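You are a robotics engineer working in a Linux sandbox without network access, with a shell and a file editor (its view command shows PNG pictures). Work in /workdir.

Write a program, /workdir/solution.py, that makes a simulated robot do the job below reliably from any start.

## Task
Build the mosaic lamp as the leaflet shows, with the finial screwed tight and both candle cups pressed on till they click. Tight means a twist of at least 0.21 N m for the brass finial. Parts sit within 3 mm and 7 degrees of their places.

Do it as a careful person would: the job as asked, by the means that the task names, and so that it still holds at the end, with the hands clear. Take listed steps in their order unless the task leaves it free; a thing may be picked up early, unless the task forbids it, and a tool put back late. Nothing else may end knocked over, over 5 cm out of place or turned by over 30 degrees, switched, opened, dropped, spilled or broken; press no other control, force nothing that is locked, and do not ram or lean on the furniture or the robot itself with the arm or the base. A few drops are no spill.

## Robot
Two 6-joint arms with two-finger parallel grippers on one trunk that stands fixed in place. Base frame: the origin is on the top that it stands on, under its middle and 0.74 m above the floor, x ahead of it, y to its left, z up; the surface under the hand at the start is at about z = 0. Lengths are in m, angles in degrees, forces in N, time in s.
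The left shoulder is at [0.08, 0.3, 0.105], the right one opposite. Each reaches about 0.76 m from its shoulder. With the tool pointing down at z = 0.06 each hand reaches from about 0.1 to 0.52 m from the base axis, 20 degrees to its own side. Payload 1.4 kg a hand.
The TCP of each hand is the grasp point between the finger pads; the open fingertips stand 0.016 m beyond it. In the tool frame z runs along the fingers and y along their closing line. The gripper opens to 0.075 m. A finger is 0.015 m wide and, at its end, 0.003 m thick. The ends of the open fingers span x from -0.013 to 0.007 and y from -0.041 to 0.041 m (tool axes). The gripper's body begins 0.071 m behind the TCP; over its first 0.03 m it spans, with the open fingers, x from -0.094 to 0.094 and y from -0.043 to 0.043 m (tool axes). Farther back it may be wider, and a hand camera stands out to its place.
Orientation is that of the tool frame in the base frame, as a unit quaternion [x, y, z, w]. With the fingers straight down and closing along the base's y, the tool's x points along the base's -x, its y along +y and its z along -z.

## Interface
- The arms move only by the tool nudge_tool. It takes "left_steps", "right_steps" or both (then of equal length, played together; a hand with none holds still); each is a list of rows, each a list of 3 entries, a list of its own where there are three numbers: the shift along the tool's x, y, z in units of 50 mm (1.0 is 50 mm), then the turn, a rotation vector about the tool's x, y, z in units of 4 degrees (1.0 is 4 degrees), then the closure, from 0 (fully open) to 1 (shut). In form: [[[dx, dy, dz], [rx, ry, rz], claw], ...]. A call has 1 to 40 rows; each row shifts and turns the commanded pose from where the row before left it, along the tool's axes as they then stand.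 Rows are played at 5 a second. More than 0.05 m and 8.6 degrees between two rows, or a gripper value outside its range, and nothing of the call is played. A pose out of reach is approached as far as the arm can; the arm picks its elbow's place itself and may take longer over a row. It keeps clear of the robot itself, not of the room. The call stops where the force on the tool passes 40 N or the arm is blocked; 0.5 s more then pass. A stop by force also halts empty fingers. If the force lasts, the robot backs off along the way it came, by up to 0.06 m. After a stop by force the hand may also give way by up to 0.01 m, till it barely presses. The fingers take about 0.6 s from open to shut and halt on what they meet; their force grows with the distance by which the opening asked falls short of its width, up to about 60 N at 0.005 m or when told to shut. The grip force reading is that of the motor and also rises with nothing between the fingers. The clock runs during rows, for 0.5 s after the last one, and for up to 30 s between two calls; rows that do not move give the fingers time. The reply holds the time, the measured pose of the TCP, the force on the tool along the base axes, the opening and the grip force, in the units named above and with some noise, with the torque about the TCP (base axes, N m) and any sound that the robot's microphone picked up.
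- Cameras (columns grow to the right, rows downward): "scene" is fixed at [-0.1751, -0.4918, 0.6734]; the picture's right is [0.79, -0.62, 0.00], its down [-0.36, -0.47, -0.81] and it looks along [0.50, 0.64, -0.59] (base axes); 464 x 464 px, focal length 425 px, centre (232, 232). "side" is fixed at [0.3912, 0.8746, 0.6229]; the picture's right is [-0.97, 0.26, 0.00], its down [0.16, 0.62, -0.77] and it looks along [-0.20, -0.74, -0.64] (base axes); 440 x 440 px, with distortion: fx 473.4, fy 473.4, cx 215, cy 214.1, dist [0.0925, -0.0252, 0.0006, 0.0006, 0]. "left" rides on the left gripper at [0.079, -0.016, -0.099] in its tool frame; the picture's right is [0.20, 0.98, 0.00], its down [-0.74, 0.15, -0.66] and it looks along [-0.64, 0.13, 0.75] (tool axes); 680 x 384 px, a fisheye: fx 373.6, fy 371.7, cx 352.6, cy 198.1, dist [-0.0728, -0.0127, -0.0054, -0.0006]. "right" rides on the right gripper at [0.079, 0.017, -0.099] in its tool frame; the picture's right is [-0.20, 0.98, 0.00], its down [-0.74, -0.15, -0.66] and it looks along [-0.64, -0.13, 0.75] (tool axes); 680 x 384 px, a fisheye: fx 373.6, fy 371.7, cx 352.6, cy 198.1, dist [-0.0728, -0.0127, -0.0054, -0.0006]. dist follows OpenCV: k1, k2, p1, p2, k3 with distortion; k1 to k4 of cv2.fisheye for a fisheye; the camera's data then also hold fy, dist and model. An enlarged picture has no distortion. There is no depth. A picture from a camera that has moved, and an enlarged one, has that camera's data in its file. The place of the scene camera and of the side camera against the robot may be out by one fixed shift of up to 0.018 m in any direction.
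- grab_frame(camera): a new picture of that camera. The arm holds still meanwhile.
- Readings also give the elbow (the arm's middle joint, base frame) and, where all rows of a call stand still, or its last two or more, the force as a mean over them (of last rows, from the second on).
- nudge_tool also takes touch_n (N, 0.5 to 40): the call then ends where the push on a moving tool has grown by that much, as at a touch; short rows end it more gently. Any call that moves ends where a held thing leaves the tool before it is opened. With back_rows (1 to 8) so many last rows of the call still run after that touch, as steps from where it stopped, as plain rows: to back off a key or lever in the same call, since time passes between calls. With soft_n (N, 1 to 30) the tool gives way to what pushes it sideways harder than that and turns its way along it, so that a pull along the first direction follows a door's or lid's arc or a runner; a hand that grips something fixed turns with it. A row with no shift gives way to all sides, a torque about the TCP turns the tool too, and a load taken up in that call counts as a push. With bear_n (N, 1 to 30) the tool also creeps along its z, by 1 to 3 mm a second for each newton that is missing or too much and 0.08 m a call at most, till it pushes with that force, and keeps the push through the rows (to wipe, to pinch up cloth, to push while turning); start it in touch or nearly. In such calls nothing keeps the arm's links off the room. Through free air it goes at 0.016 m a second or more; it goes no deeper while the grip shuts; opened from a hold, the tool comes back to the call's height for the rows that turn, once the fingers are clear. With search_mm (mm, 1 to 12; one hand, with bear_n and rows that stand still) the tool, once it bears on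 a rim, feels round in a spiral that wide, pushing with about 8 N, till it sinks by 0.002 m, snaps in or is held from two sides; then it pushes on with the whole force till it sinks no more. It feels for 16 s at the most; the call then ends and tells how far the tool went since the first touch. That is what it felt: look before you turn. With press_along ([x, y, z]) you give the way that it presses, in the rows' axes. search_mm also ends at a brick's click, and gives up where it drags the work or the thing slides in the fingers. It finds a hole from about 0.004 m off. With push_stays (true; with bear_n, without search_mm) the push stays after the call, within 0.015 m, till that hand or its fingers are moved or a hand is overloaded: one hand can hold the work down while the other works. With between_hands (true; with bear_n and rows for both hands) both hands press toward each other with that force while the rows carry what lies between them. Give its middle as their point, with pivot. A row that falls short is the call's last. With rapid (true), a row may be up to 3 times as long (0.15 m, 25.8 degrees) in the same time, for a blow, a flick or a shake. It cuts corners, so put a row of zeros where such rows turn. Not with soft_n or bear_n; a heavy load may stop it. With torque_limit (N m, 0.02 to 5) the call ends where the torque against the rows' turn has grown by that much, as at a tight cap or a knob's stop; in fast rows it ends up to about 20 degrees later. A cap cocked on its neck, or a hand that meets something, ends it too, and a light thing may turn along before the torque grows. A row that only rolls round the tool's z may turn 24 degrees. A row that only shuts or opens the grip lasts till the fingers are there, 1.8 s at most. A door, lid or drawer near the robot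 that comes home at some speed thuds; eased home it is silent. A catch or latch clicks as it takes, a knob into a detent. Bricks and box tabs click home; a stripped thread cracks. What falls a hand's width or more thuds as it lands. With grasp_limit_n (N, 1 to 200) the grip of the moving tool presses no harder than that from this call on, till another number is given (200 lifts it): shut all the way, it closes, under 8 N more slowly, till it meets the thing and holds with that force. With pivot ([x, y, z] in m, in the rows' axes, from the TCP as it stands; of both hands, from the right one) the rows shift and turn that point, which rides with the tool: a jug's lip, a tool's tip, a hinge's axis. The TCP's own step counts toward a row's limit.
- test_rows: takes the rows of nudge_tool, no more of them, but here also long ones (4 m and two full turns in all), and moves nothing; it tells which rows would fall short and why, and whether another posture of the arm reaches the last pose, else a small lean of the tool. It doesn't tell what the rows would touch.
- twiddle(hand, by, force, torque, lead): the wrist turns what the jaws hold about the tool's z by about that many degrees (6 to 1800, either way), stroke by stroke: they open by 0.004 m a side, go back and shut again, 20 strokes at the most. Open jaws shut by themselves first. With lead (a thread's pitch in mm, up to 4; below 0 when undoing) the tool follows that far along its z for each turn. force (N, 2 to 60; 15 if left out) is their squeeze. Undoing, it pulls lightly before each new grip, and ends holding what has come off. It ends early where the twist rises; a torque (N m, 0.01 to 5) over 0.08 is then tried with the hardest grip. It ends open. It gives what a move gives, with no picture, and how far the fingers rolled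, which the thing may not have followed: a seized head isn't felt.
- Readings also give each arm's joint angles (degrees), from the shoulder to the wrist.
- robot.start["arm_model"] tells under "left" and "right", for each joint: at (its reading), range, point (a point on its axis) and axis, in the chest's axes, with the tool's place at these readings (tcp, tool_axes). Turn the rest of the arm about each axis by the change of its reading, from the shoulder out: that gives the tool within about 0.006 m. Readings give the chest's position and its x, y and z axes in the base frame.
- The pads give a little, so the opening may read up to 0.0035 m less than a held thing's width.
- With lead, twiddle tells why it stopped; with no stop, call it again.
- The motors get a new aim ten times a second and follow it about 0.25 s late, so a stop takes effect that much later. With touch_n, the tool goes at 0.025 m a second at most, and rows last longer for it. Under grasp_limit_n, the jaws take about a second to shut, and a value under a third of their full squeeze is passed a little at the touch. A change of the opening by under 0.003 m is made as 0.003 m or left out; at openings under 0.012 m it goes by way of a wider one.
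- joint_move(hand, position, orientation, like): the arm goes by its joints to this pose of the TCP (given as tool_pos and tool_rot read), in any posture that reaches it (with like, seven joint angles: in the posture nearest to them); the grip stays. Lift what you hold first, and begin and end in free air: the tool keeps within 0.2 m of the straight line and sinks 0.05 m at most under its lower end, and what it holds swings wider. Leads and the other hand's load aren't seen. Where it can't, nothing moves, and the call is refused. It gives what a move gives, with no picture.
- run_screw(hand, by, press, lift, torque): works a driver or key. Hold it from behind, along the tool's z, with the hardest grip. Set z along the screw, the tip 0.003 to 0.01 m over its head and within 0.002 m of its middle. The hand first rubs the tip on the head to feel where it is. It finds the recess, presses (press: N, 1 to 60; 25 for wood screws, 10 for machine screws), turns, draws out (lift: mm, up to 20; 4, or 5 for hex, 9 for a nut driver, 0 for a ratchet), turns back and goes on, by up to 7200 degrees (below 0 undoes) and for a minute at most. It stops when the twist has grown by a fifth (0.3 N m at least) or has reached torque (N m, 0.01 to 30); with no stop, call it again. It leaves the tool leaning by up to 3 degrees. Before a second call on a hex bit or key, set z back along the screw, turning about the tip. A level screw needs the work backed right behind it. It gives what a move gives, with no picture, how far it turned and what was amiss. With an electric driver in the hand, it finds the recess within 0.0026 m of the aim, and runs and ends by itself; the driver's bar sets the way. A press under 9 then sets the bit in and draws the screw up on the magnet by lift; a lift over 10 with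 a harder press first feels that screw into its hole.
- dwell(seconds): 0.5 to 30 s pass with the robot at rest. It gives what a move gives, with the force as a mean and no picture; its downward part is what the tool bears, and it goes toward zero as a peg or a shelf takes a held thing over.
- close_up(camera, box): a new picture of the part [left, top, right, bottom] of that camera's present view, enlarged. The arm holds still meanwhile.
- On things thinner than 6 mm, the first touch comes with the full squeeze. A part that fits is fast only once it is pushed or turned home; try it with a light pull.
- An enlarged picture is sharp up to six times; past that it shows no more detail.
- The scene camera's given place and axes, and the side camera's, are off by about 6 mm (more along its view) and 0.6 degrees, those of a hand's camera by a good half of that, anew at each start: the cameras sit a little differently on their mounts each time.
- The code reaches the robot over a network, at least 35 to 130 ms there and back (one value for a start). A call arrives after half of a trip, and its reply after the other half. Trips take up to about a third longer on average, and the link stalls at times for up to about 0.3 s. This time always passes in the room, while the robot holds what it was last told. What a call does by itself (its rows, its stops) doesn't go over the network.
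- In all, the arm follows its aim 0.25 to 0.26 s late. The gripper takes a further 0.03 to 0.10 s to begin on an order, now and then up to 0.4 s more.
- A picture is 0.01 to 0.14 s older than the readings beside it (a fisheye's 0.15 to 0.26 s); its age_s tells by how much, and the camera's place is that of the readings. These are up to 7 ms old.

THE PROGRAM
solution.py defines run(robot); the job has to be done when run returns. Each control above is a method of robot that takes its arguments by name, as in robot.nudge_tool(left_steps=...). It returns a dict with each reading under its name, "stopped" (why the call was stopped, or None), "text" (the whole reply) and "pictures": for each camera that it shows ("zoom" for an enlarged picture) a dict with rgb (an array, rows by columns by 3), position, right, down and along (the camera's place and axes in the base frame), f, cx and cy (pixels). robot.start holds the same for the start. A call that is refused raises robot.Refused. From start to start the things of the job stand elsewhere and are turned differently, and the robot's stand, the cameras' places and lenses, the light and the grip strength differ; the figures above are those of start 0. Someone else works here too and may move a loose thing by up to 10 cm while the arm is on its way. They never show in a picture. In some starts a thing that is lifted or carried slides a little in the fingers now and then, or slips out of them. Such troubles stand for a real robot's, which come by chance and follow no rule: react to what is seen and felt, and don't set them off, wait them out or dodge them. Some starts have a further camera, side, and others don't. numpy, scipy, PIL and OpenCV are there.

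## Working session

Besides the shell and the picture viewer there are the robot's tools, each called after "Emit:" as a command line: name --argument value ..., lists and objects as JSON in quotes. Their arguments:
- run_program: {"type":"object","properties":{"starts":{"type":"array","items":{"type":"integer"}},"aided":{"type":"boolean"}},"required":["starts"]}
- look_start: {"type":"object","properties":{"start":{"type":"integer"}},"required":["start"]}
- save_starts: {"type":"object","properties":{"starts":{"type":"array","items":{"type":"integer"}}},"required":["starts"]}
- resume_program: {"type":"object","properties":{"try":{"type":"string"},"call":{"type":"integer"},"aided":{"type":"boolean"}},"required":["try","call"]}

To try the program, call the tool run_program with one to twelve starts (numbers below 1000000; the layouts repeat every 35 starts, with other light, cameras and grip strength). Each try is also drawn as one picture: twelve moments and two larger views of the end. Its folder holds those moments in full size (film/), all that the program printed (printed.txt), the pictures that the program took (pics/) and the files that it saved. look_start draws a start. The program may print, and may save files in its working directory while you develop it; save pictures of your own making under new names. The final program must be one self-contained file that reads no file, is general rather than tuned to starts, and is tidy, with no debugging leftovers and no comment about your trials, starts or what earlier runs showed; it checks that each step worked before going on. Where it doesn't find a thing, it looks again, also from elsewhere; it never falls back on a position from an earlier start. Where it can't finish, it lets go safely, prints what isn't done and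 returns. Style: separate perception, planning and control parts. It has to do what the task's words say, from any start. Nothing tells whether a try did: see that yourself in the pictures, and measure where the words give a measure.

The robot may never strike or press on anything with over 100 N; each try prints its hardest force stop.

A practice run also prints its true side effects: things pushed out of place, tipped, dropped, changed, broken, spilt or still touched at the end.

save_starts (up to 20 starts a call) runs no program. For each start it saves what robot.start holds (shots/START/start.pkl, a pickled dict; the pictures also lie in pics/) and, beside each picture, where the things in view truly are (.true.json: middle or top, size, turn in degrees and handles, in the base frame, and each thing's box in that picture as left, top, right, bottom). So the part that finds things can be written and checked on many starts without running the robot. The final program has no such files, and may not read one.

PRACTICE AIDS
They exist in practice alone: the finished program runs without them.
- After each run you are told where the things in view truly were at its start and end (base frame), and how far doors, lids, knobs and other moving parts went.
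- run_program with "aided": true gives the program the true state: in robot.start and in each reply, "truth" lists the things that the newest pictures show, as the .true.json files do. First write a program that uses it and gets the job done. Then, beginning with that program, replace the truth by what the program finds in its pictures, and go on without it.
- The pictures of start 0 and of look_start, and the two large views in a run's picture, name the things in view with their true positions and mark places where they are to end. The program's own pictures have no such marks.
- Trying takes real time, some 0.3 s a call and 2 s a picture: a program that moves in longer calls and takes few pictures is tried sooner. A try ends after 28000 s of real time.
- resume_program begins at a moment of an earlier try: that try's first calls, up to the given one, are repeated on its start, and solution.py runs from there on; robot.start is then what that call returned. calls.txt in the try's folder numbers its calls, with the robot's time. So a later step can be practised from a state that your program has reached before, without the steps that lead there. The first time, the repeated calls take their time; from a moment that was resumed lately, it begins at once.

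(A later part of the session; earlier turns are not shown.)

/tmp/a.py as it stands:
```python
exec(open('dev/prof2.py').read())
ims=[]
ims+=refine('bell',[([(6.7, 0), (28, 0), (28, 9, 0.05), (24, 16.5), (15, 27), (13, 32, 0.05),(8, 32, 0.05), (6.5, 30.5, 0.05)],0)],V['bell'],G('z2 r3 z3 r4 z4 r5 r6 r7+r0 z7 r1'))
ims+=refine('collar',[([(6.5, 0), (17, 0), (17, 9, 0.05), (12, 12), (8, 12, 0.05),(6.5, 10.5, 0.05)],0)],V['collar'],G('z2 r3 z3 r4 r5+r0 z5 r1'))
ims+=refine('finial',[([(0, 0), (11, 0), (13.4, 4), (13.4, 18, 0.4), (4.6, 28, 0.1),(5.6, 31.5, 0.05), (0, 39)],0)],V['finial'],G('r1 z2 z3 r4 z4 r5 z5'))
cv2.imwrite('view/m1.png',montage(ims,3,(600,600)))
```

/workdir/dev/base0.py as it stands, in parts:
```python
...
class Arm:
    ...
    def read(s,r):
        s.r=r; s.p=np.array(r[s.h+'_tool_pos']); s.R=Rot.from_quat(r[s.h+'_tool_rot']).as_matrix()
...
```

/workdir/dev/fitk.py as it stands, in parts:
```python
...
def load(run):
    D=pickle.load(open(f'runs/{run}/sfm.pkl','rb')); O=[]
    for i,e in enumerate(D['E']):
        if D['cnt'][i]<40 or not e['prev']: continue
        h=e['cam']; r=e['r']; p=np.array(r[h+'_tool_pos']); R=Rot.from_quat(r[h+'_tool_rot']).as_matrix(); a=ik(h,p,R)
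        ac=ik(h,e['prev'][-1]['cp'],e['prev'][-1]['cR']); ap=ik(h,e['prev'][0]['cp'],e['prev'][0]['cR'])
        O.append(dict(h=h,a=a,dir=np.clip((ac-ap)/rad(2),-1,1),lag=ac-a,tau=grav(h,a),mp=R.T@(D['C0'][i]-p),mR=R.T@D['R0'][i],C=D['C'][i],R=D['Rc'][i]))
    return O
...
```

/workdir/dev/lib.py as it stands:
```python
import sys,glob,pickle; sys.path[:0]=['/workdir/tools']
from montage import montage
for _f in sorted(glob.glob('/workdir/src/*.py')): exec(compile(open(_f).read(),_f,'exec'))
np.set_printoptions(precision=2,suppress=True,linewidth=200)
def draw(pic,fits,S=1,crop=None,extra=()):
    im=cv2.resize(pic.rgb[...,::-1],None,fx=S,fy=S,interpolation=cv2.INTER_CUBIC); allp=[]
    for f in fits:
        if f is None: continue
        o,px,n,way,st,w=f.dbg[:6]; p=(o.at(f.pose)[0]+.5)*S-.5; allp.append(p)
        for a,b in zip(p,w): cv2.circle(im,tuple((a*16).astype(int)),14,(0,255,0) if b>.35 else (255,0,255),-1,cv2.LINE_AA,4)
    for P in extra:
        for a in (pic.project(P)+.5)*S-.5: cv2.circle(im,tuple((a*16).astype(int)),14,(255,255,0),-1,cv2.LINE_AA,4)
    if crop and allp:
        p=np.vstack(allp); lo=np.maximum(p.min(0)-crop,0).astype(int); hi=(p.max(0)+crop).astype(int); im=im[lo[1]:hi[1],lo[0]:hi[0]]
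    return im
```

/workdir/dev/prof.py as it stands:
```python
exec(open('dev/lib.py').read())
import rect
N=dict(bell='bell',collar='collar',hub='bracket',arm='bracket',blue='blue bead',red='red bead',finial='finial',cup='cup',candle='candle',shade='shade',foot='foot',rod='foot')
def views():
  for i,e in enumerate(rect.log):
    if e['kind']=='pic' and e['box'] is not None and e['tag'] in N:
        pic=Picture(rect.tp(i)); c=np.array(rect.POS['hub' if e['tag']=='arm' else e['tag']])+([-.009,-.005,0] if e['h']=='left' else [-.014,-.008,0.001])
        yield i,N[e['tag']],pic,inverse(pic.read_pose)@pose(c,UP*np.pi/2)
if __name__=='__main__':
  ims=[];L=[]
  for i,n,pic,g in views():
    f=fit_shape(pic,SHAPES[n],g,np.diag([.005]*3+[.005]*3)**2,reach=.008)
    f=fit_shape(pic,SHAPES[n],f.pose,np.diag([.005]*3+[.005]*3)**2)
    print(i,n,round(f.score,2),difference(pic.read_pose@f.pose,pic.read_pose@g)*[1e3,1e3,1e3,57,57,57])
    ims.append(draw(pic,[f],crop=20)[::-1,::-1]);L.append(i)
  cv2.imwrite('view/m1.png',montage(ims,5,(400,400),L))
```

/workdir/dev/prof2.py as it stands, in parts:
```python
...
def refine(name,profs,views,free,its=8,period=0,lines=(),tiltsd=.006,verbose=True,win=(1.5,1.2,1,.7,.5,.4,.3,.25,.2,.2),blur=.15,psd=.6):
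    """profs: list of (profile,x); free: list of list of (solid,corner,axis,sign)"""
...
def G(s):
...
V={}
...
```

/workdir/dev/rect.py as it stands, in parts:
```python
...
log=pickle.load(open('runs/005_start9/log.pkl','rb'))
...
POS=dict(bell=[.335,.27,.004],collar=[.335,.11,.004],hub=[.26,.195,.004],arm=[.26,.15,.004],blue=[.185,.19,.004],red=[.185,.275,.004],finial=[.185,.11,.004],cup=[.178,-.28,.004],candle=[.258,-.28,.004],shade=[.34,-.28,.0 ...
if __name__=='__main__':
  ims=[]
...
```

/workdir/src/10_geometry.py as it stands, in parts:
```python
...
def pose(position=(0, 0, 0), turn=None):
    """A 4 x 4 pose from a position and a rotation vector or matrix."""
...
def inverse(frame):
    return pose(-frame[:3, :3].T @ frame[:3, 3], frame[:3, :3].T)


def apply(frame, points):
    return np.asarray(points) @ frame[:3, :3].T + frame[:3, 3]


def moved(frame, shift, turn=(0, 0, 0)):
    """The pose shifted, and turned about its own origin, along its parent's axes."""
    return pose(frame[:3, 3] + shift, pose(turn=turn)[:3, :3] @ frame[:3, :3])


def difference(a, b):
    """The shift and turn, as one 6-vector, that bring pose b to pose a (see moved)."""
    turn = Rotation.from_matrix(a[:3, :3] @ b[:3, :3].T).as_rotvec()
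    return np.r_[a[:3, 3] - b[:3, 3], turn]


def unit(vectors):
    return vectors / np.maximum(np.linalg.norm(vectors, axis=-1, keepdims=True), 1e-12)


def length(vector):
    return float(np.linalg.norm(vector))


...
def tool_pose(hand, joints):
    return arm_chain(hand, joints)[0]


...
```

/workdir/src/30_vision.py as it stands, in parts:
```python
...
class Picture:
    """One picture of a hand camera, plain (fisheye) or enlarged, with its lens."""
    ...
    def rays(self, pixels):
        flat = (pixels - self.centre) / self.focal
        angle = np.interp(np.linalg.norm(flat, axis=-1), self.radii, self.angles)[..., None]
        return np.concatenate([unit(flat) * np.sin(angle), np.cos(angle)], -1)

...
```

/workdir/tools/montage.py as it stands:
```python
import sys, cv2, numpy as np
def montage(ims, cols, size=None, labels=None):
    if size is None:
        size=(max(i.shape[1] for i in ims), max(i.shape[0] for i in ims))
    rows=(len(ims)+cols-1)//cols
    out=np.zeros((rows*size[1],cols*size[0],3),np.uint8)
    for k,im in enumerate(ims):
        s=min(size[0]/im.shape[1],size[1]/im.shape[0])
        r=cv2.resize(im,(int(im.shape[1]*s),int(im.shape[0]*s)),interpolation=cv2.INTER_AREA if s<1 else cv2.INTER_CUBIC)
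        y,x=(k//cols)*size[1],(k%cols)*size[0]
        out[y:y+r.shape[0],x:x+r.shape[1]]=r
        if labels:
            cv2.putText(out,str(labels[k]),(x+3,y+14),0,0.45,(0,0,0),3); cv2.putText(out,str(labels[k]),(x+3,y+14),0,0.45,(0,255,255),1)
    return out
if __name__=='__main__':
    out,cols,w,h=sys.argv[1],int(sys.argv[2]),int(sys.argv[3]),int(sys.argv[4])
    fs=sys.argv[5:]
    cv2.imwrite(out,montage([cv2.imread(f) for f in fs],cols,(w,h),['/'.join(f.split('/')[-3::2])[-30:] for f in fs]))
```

View /workdir/view/m1.png

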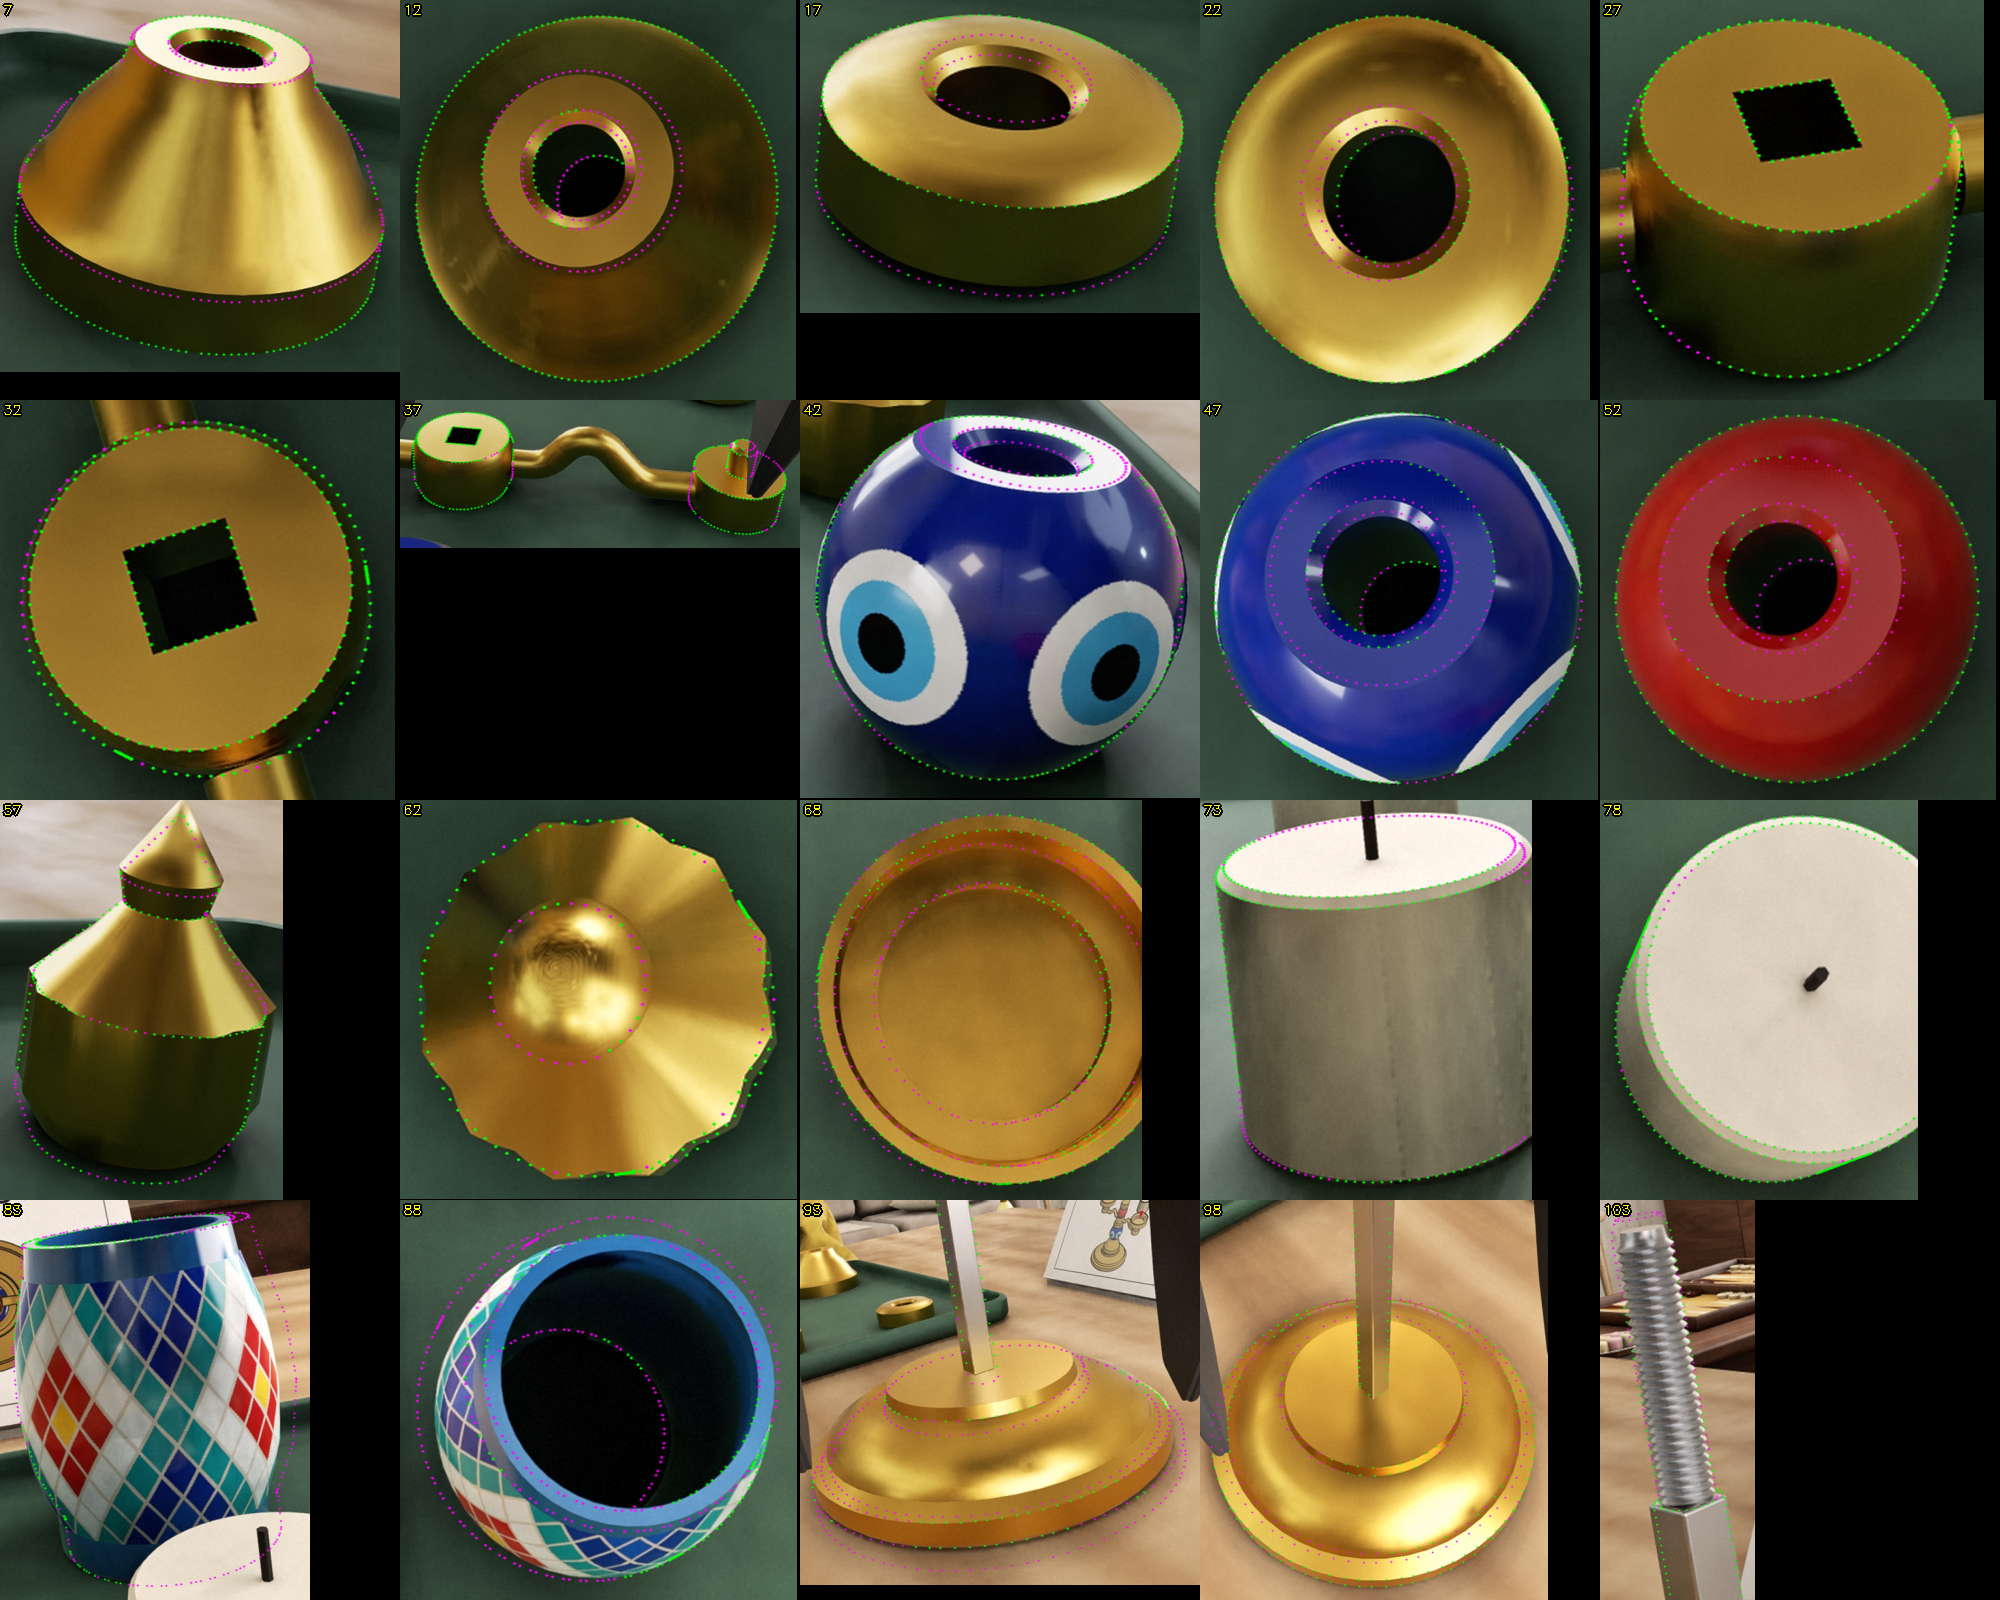

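```bash
cd /workdir && sed -i "1s#\['/workdir/tools'\]#['/workdir/tools','/workdir/dev']#" dev/lib.py && python3 /tmp/a.py
```

```text
bell [(6.53, 0.0), (28.02, 0.0), (28.0, 8.95, 0.05), (22.93, 16.72), (14.61, 27.99), (13.01, 32.0, 0.05), (7.86, 32.0, 0.05), (6.33, 30.47, 0.05)]
   score 0.86 [4.42 0.28 0.09 0.11 0.53 0.37]
   score 0.92 [ 2.27 -1.69  0.53  0.28  0.98 -0.25]
collar [(6.34, 0.0), (16.27, 0.0), (17.0, 9.98, 0.05), (12.86, 12.62), (7.87, 12.0, 0.05), (6.34, 10.45, 0.05)]
   score 0.81 [ 1.79 -0.88  0.98 -0.06  0.44 -0.11]
   score 0.89 [-0.49  0.69  1.49  0.02  0.18  0.05]
finial [(0.0, 0.0), (10.33, 0.0), (13.4, 4.38), (13.4, 16.56, 0.4), (4.79, 26.36, 0.1), (5.42, 30.13, 0.05), (0.0, 39.0)]
   score 0.66 [ 1.94  4.16  5.   -0.01  0.04 -0.05]
   score 0.68 [-0.09  2.35  9.33  0.   -0.05 -0.01]
```

View /workdir/view/m1.png

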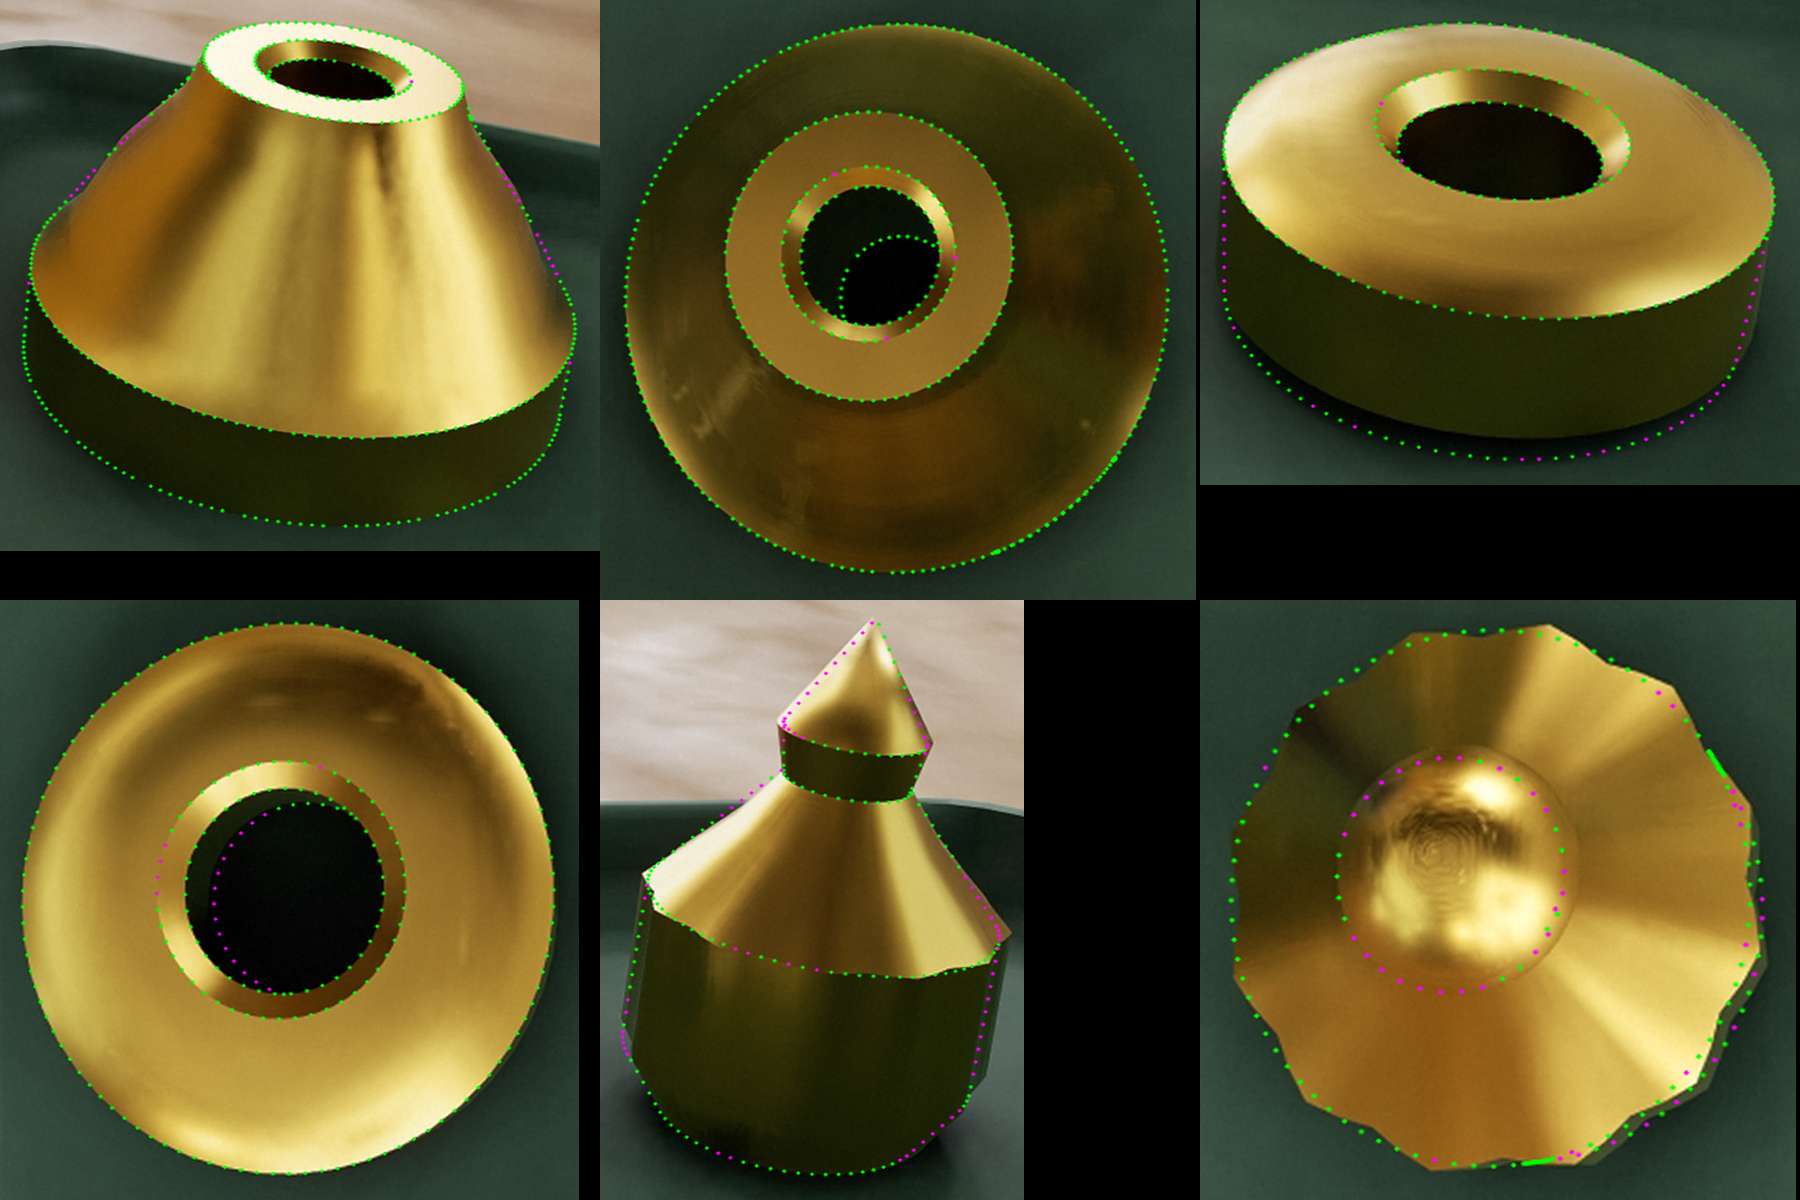

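```bash
cd /workdir && cat > /tmp/a.py <<'EOF'
exec(open('dev/prof2.py').read())
ims=[]
ims+=refine('bell',[([(6.35, 0), (28, 0), (28, 9, 0.05), (24.5,13.5), (19, 22), (14.5, 28), (13, 32, 0.05),(7.85, 32, 0.05), (6.35, 30.5, 0.05)],0)],V['bell'],G('r3 z3 r4 z4 r5 z5'))[:1]
ims+=refine('collar',[([(6.35, 0), (17, 0), (17, 9, 0.05), (13, 11.7), (7.85, 11, 0.05),(6.35, 9.5, 0.05)],0)],V['collar'],G('z2 r3 z3 z4+z5'),win=(.5,.4,.3,.2,.2,.2))[:1]
ims+=refine('finial',[([(0, 0), (11, 0), (14.1, 4.6), (14.1, 17.4, 0.4), (5, 27.5, 0.1),(6, 31.5, 0.05), (0, 40)],0)],V['finial'],G('r1 z2 z3 r4 z4 r5 z5 z6'))
ims+=refine('shade',[([(19.5, 0), (22.5, 0), (22.5, 9), (26, 20), (28, 34), (27, 48), (23.5, 61),(22.5, 62),(22.5, 70, 0.05), (19.5, 70, 0.05)],0)],V['shade'],G('r1+r2 z2 r3 r4 r5 r6 r7+r8 r9+r0'))
ims+=refine('foot',[([(0, 0), (62, 0), (62, 7, 0.05), (58, 11, 0.1), (51, 18), (42, 22), (34, 23.5, 0.1),(32, 27, 0.05), (0, 27)],0),([(0, 27), (4.8, 27), (4.8, 120), (0, 120)],0)],V['foot'],G('z2 r3 z3 r4 z4 r5 z5 r6 z6 r7 z7+z8'),win=(3,3,2,2,1.5,1.5,1,1,.7,.5,.4,.3),psd=1.5)
cv2.imwrite('view/m1.png',montage(ims,4,(460,460)))
EOF
python3 /tmp/a.py
```

```text
bell [(6.35, 0.0), (28.0, 0.0), (28.0, 9.0, 0.05), (24.5, 13.21), (20.42, 20.78), (14.79, 27.43), (13.0, 32.0, 0.05), (7.85, 32.0, 0.05), (6.35, 30.5, 0.05)]
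   score 0.89 [4.34 0.28 0.12 0.13 0.52 0.41]
   score 0.90 [ 2.27 -1.69  0.5   0.28  0.99 -0.25]
collar [(6.35, 0.0), (17.0, 0.0), (17.0, 8.02, 0.05), (12.9, 10.64), (7.85, 10.03, 0.05), (6.35, 8.53, 0.05)]
   score 0.91 [ 1.84 -0.89  2.91 -0.06  0.46 -0.12]
   score 0.88 [-0.51  0.69  3.39  0.    0.3   0.09]
finial [(0.0, 0.0), (10.94, 0.0), (14.1, 5.41), (14.1, 16.79, 0.4), (4.65, 26.63, 0.1), (5.85, 30.65, 0.05), (0.0, 39.35)]
   score 0.71 [-0.02  1.28  3.64  0.09  0.04 -0.15]
   score 0.67 [-0.41  3.53  0.71  0.02  0.06  0.02]
shade [(19.76, 0.0), (23.47, 0.0), (23.47, 8.9), (26.07, 20.0), (28.95, 34.0), (27.89, 48.0), (24.79, 61.0), (22.37, 62.0), (22.37, 70.0, 0.05), (19.76, 70.0, 0.05)]
   score 0.67 [ 0.14  4.11  1.46  0.04  0.47 -0.08]
   score 0.80 [-3.23  3.7   1.39  0.18  0.64 -0.19]
foot [(0.0, 0.0), (62.0, 0.0), (62.0, 7.4, 0.05), (56.34, 11.65, 0.1), (53.66, 15.85), (42.0, 22.43), (33.01, 24.51, 0.1), (32.0, 28.54, 0.05), (0.0, 28.54)]
foot [(0.0, 27.0), (4.8, 27.0), (4.8, 120.0), (0.0, 120.0)]
   score 0.61 [2.97 7.12 3.44 0.37 0.55 1.4 ]
   score 0.65 [1.95 5.63 2.75 0.15 0.4  0.27]
   score 0.57 [ 4.31 -0.47  2.95 -0.01  0.02  0.01]
```

View /workdir/view/m1.png

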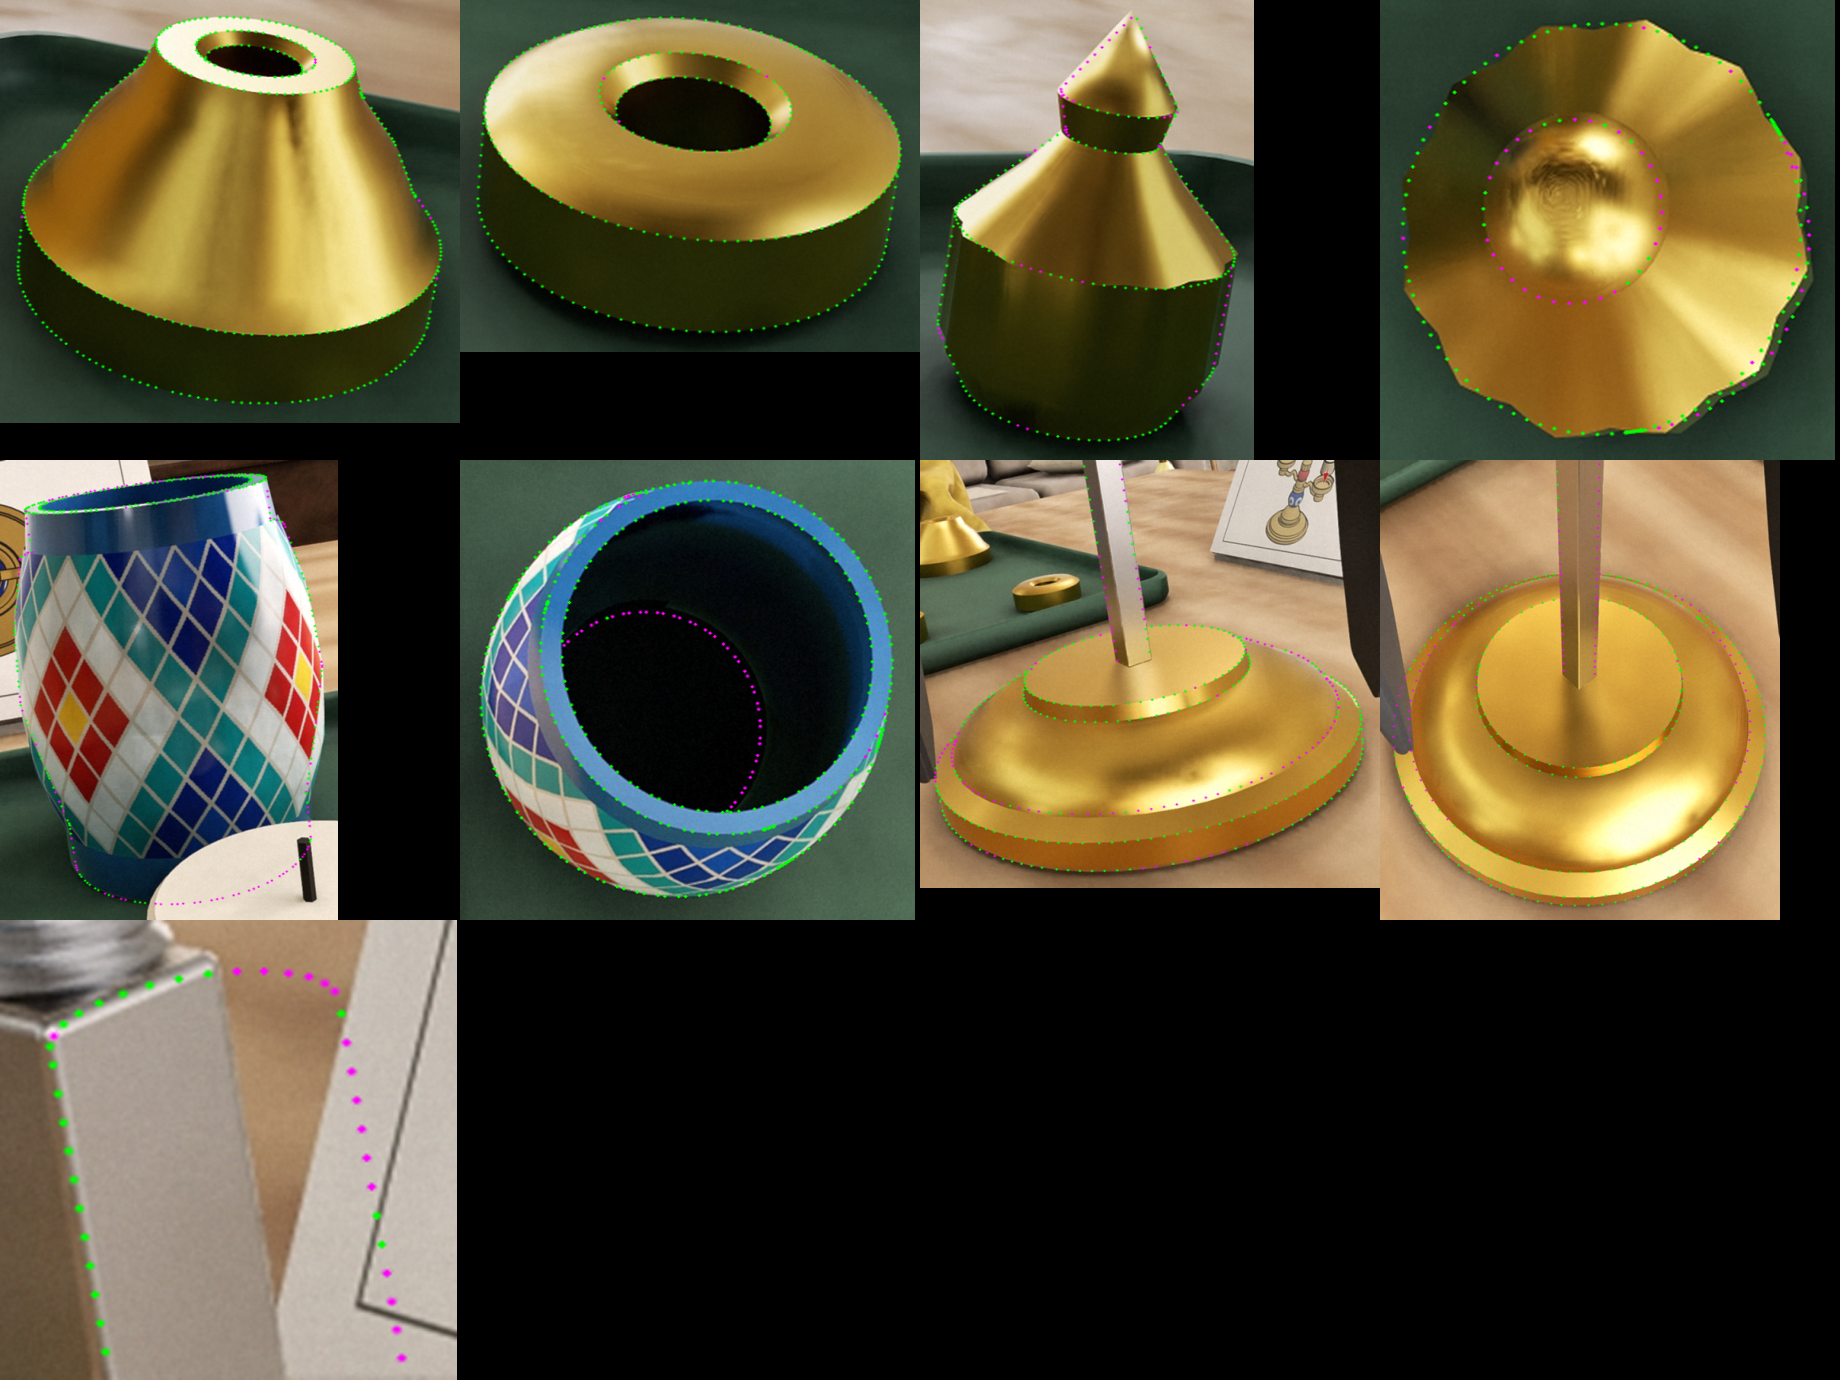

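```bash
cd /workdir && cat > /tmp/a.py <<'EOF'
exec(open('dev/lib.py').read())
import rect
ims=[]
for i,e in enumerate(rect.log):
    if e['kind']=='pic' and e['tag']=='fing':
        print(i,e['box'],e['r']['left_opening'],e['pic']['rgb'].shape,e['pic']['f'],e['pic']['cx'],e['pic']['cy'])
        if e['box'] is None: ims.append(cv2.resize((255*(e['pic']['rgb'][100:,60:620,::-1]/255.)**.55).astype(np.uint8),None,fx=1.7,fy=1.7,interpolation=cv2.INTER_CUBIC))
cv2.imwrite('view/m1.png',montage(ims,2))
EOF
python3 /tmp/a.py
```

```text
120 None 0.0751 (384, 680, 3) 373.6 352.6 198.1
121 [220, 60, 480, 320] 0.0751 (680, 680, 3) 868.8 347.4 363.5
123 None 0.0531 (384, 680, 3) 373.6 352.6 198.1
124 [220, 60, 480, 320] 0.0531 (680, 680, 3) 868.8 347.4 363.5
126 None 0.0299 (384, 680, 3) 373.6 352.6 198.1
127 [220, 60, 480, 320] 0.0299 (680, 680, 3) 868.8 347.4 363.5
129 None 0.0 (384, 680, 3) 373.6 352.6 198.1
130 [220, 60, 480, 320] 0.0 (680, 680, 3) 868.8 347.4 363.5
```

View /workdir/view/m1.png

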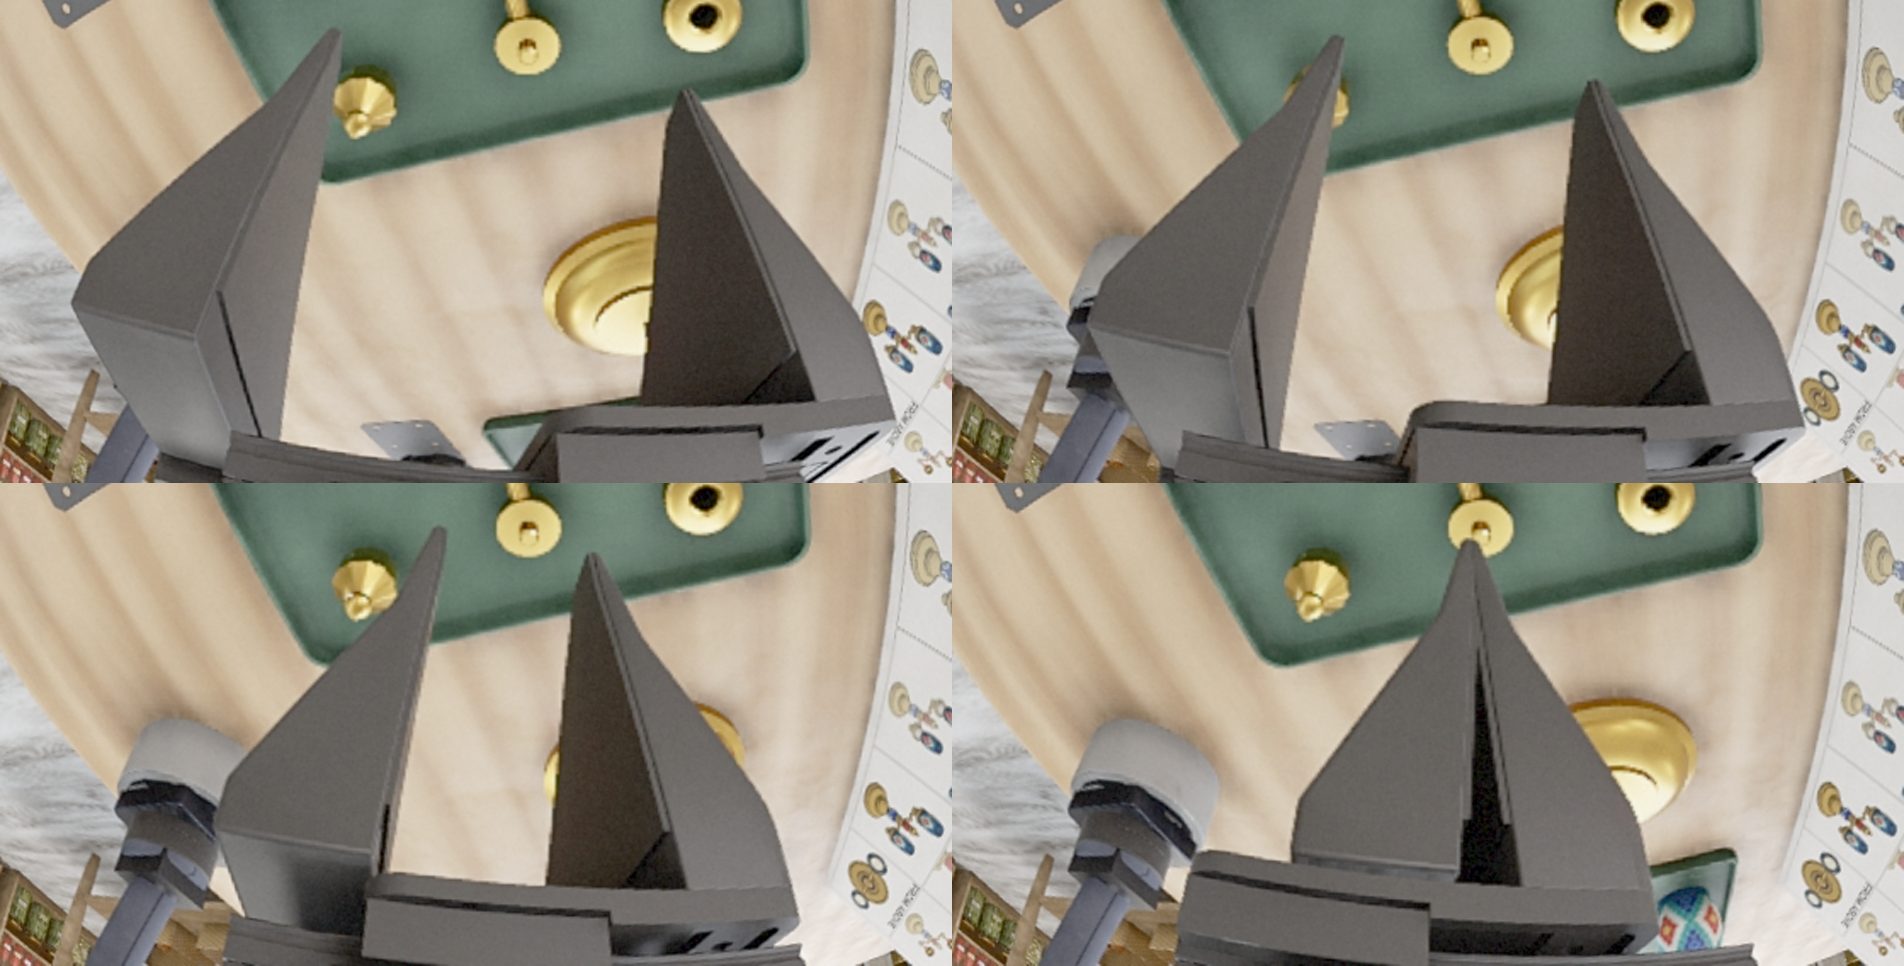

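```bash
cd /workdir && cat > /tmp/a.py <<'EOF'
exec(open('dev/lib.py').read())
import rect
e=rect.log[120]; pic=Picture(e['pic']); T=pose(e['r']['left_tool_pos'],Rotation.from_quat(e['r']['left_tool_rot']).as_matrix()); M=inverse(T)@pic.read_pose
print(M[:3,3]*1000,Rotation.from_matrix(M[:3,:3]).as_rotvec()*100)
op=[75.1,53.1,29.9,0]; off=[(0,0),(952,0),(0,483),(952,483)]
def tri(*obs):
    A=np.zeros((3,3));b=np.zeros(3);L=[]
    for k,s,u,v in obs:
        px=(np.array([u,v],float)-off[k]+.5)/1.7-.5+[60,100]; d=M[:3,:3]@pic.rays(px)*[1,s,1]; o=M[:3,3]*1000*[1,s,1]-[0,op[k]/2,0]
        Q=np.eye(3)-np.outer(d,d);A+=Q;b+=Q@o;L.append((Q,o))
    x=np.linalg.solve(A,b); return x,[round(length(Q@(x-o)),1) for Q,o in L]
print('tip outer',*tri((0,-1,328,30),(0,1,692,92),(3,-1,1463,541),(3,1,1478,541)))
print('tip inner',*tri((0,-1,339,31),(0,1,682,91),(3,1,1471,540)))
print('tip back',*tri((0,-1,341,55),(0,1,667,120),(2,1,572,590)))
print('kink',*tri((0,-1,262,105),(0,1,745,180),(3,-1,1425,640),(3,1,1512,640)))
print('shoulder',*tri((0,-1,85,268),(0,1,857,325),(3,-1,1298,800),(3,1,1638,820)))
print('corner',*tri((0,-1,72,300),(3,-1,1293,860)))
print('pad end',*tri((0,-1,222,292),(0,1,794,350),(3,-1,1471,820),(3,1,1500,825)))
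print('inner base',*tri((0,-1,195,338),(3,-1,1458,868)))
for h in HANDS:
    Ms=[]
    for s in range(40):
        st=pickle.load(open(f'shots/{s}/start.pkl','rb')); p=Picture(st['pictures'][h]); T=pose(st[h+'_tool_pos'],Rotation.from_quat(st[h+'_tool_rot']).as_matrix()); m=inverse(T)@p.read_pose; Ms.append(np.r_[m[:3,3]*1000,Rotation.from_matrix(m[:3,:3]).as_rotvec()*100])
    print(h,np.mean(Ms,0),np.std(Ms,0))
print({k:v for k,v in e['pic'].items() if k!='rgb'})
np.set_printoptions(precision=7);print(e['pic']['position'],e['pic']['right'])
EOF
python3 /tmp/a.py
```

```text
[ 78.91 -15.11 -99.29] [-60.08 -48.72 130.37]
tip outer [19.2  -0.02  2.6 ] [2.8, 0.2, 0.2, 2.9]
tip inner [17.97 -1.32  4.69] [3.3, 0.1, 3.2]
tip back [17.19 -5.55 -5.5 ] [2.0, 1.1, 2.7]
kink [ 16.65   5.59 -21.59] [2.7, 1.3, 2.2, 2.6]
shoulder [ 15.63  20.9  -55.12] [2.6, 3.6, 1.5, 2.8]
corner [ 13.96  19.81 -63.44] [0.8, 0.8]
pad end [ 20.39   0.25 -59.65] [3.1, 0.4, 0.1, 2.7]
inner base [ 14.55   0.63 -63.12] [0.2, 0.2]
left [ 78.98 -16.46 -99.05 -59.99 -48.74 130.41] [0.97 1.09 0.25 0.12 0.13 0.1 ]
right [ 78.99  16.4  -99.72 -51.42 -63.28 169.01] [1.39 1.29 0.34 0.1  0.11 0.12]
{'position': array([0.29, 0.24, 0.24]), 'right': array([ 0.95, -0.31, -0.01]), 'down': array([-0.23, -0.72,  0.65]), 'along': array([-0.21, -0.62, -0.76]), 'f': 373.6, 'cx': 352.6, 'cy': 198.1, 'fy': 371.7, 'dist': array([-0.07, -0.01, -0.01, -0.  ]), 'model': 'fisheye', 'age_s': 0.241}
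[0.2948 0.2366 0.2435] [ 0.9509 -0.3092 -0.0105]
```

```bash
cd /workdir && cat > /tmp/b.py <<'EOF'
exec(open('dev/lib.py').read())
for run in ('004_start9','004_start1'):
  log=pickle.load(open(f'runs/{run}/log.pkl','rb'))
  for h in HANDS:
    A=[];b=[];Q=[];D=[]
    for e in log:
        if e['kind']=='pic' and e['cam']==h and e['h']==h:
            p=Picture(e['pic']); r=e['r']; T=pose(r[h+'_tool_pos'],Rotation.from_quat(r[h+'_tool_rot']).as_matrix()); m=inverse(T)@p.read_pose
            A.append(np.c_[np.eye(3),T[:3,:3].T]); b.append(m[:3,3]*1000)
            j=(np.array(r[h+'_joint angles'])[[0,1,3,4,5,6]]-[0,0,90,90,90,0])*([-1,1,1,1,1,1] if h=='left' else [1,1,1,1,-1,-1])*DEG
            D.append(difference(T,tool_pose(h,j))*[1e3,1e3,1e3,57,57,57])
    b=np.array(b); x=np.linalg.lstsq(np.vstack(A),b.ravel(),rcond=None)[0]
    print(run,h,len(b),b.mean(0),b.std(0),'fit',x,(np.vstack(A)@x-b.ravel()).std(),'\n    fk',np.mean(D,0),np.std(D,0))
EOF
python3 /tmp/b.py
```

```text
004_start9 left 37 [ 78.4  -15.75 -98.93] [0.43 1.   0.21] fit [ 79.01 -16.38 -99.63   1.15  -0.88  -0.55] 0.16863012509569217 
    fk [-0.02 -0.02  0.02 -0.   -0.01 -0.01] [0.15 0.21 0.22 0.05 0.06 0.08]
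004_start9 right 37 [ 80.13  16.26 -99.79] [1.09 0.97 0.38] fit [ 78.99  16.44 -99.44  -0.16  -1.86   0.35] 0.19115042288331047 
    fk [ 0.1   0.02 -0.   -0.   -0.01  0.  ] [0.16 0.19 0.19 0.04 0.07 0.06]
004_start1 left 37 [ 78.34 -16.61 -99.02] [1.18 0.96 0.33] fit [ 78.99 -16.41 -99.57   1.17  -1.21  -0.52] 0.1637739278467642 
    fk [-0.   -0.05  0.01 -0.01  0.02 -0.  ] [0.22 0.22 0.22 0.05 0.07 0.06]
004_start1 right 37 [  80.26   15.97 -100.11] [1.14 1.2  0.34] fit [ 79.    16.34 -99.36  -0.55  -2.13   0.41] 0.1895989698408926 
    fk [-0.04  0.03  0.08  0.01  0.   -0.  ] [0.19 0.22 0.23 0.05 0.05 0.05]
```

```bash
cd /workdir && python3 - <<'EOF'
s=open('/tmp/a.py').read().split("for h in HANDS")[0]
head,body=s.split("print('tip outer'"); body="print('tip outer'"+body
exec(head)
from scipy.optimize import least_squares
import io,contextlib
M0=M.copy(); R=[]
src=head.split('def tri')[1].replace('round(length(Q@(x-o)),1)','length(Q@(x-o))'); exec('def tri'+src)
def res(x):
    global M
    M=moved(M0,[-.00756,x[0]/1000,-.00066],[x[1]*DEG,0,x[2]*DEG]); out=[]
    exec(body,dict(tri=tri,print=lambda n,p,r:out.extend(r))); return np.r_[out,x[1:]*.5]
s=least_squares(res,[0,0,0.]); print(s.x); res(s.x)
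exec(body,dict(tri=tri,print=lambda n,p,r:print(n,p,np.array(r))))
EOF
```

```text
[ 78.91 -15.11 -99.29] [-60.08 -48.72 130.37]
[-4.72 -1.1  -0.33]
tip outer [8.18 1.15 7.66] [0.69 0.05 0.22 0.65]
tip inner [ 7.68 -0.65  8.51] [0.99 0.24 1.14]
tip back [ 2.14 -2.63  4.98] [1.8  0.65 1.5 ]
kink [  4.7    7.43 -17.  ] [1.28 1.1  2.3  0.17]
shoulder [  2.42  24.65 -52.08] [2.66 3.02 1.36 0.51]
corner [  6.03  23.48 -63.53] [1.04 1.04]
pad end [  7.33   2.14 -56.88] [0.42 0.45 0.34 0.86]
inner base [  6.92   4.22 -63.68] [0.04 0.04]
```

```bash
cd /workdir && cat > dev/fing.py <<'EOF'
exec(open('dev/lib.py').read())
import rect
MOUNT={'left':pose((.079,-.0164,-.0995),[-.5999,-.4874,1.3041]),'right':pose((.079,.0164,-.0995),[-.5142,-.6328,1.6901])}
P=dict(A=[7.3,0,12],B=[7.3,2,12],C=[0,0,12],E=[7,7.4,-15],F=[7,25,-50],G=[-35,2,-55]); K=list(P); X=np.array([P[k] for k in K],float)*MM
LN=[('B','E',.1,.8),('E','F',.15,.85),('C','G',.05,.8),('A','C',.2,.8),('A','B',.3,.7)]
def samples(X,op,s):
    W=[];T=[]
    for a,b,u,v in LN:
        for t in np.linspace(u,v,{'AC':6,'AB':3}.get(a+b,20)):
            w=np.zeros(len(K)); w[K.index(a)]=1-t; w[K.index(b)]=t; W.append(w); T.append(X[K.index(b)]-X[K.index(a)])
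    W=np.array(W); return (W@X+[0,op/2,0])*[1,s,1],unit(np.array(T))*[1,s,1],W
groups=[[(Picture(e['pic']),e['r']['left_opening']) for e in rect.log if e['kind']=='pic' and e['tag']=='fing']]; C=[moved(MOUNT['left'],[-.00756,-.003,0])]; C0=[MOUNT['left']]
def show(X,g,c,S=1):
    out=[]
    for pic,op in g:
        p2=Picture.__new__(Picture); p2.__dict__=dict(pic.__dict__,rgb=(255*(pic.rgb/255.)**.55).astype(np.uint8))
        out.append(draw(p2,[],S,extra=[apply(inverse(c),np.vstack([samples(X,op,s)[0],(X+[0,op/2,0])*[1,s,1]])) for s in(-1,1)]))
    return out
if __name__=='__main__':
    cv2.imwrite('view/m1.png',montage([i[120:] for i in show(X,groups[0][1::2],C[0],1.4)],2))
EOF
python3 dev/fing.py
```

```text
(no output)
```

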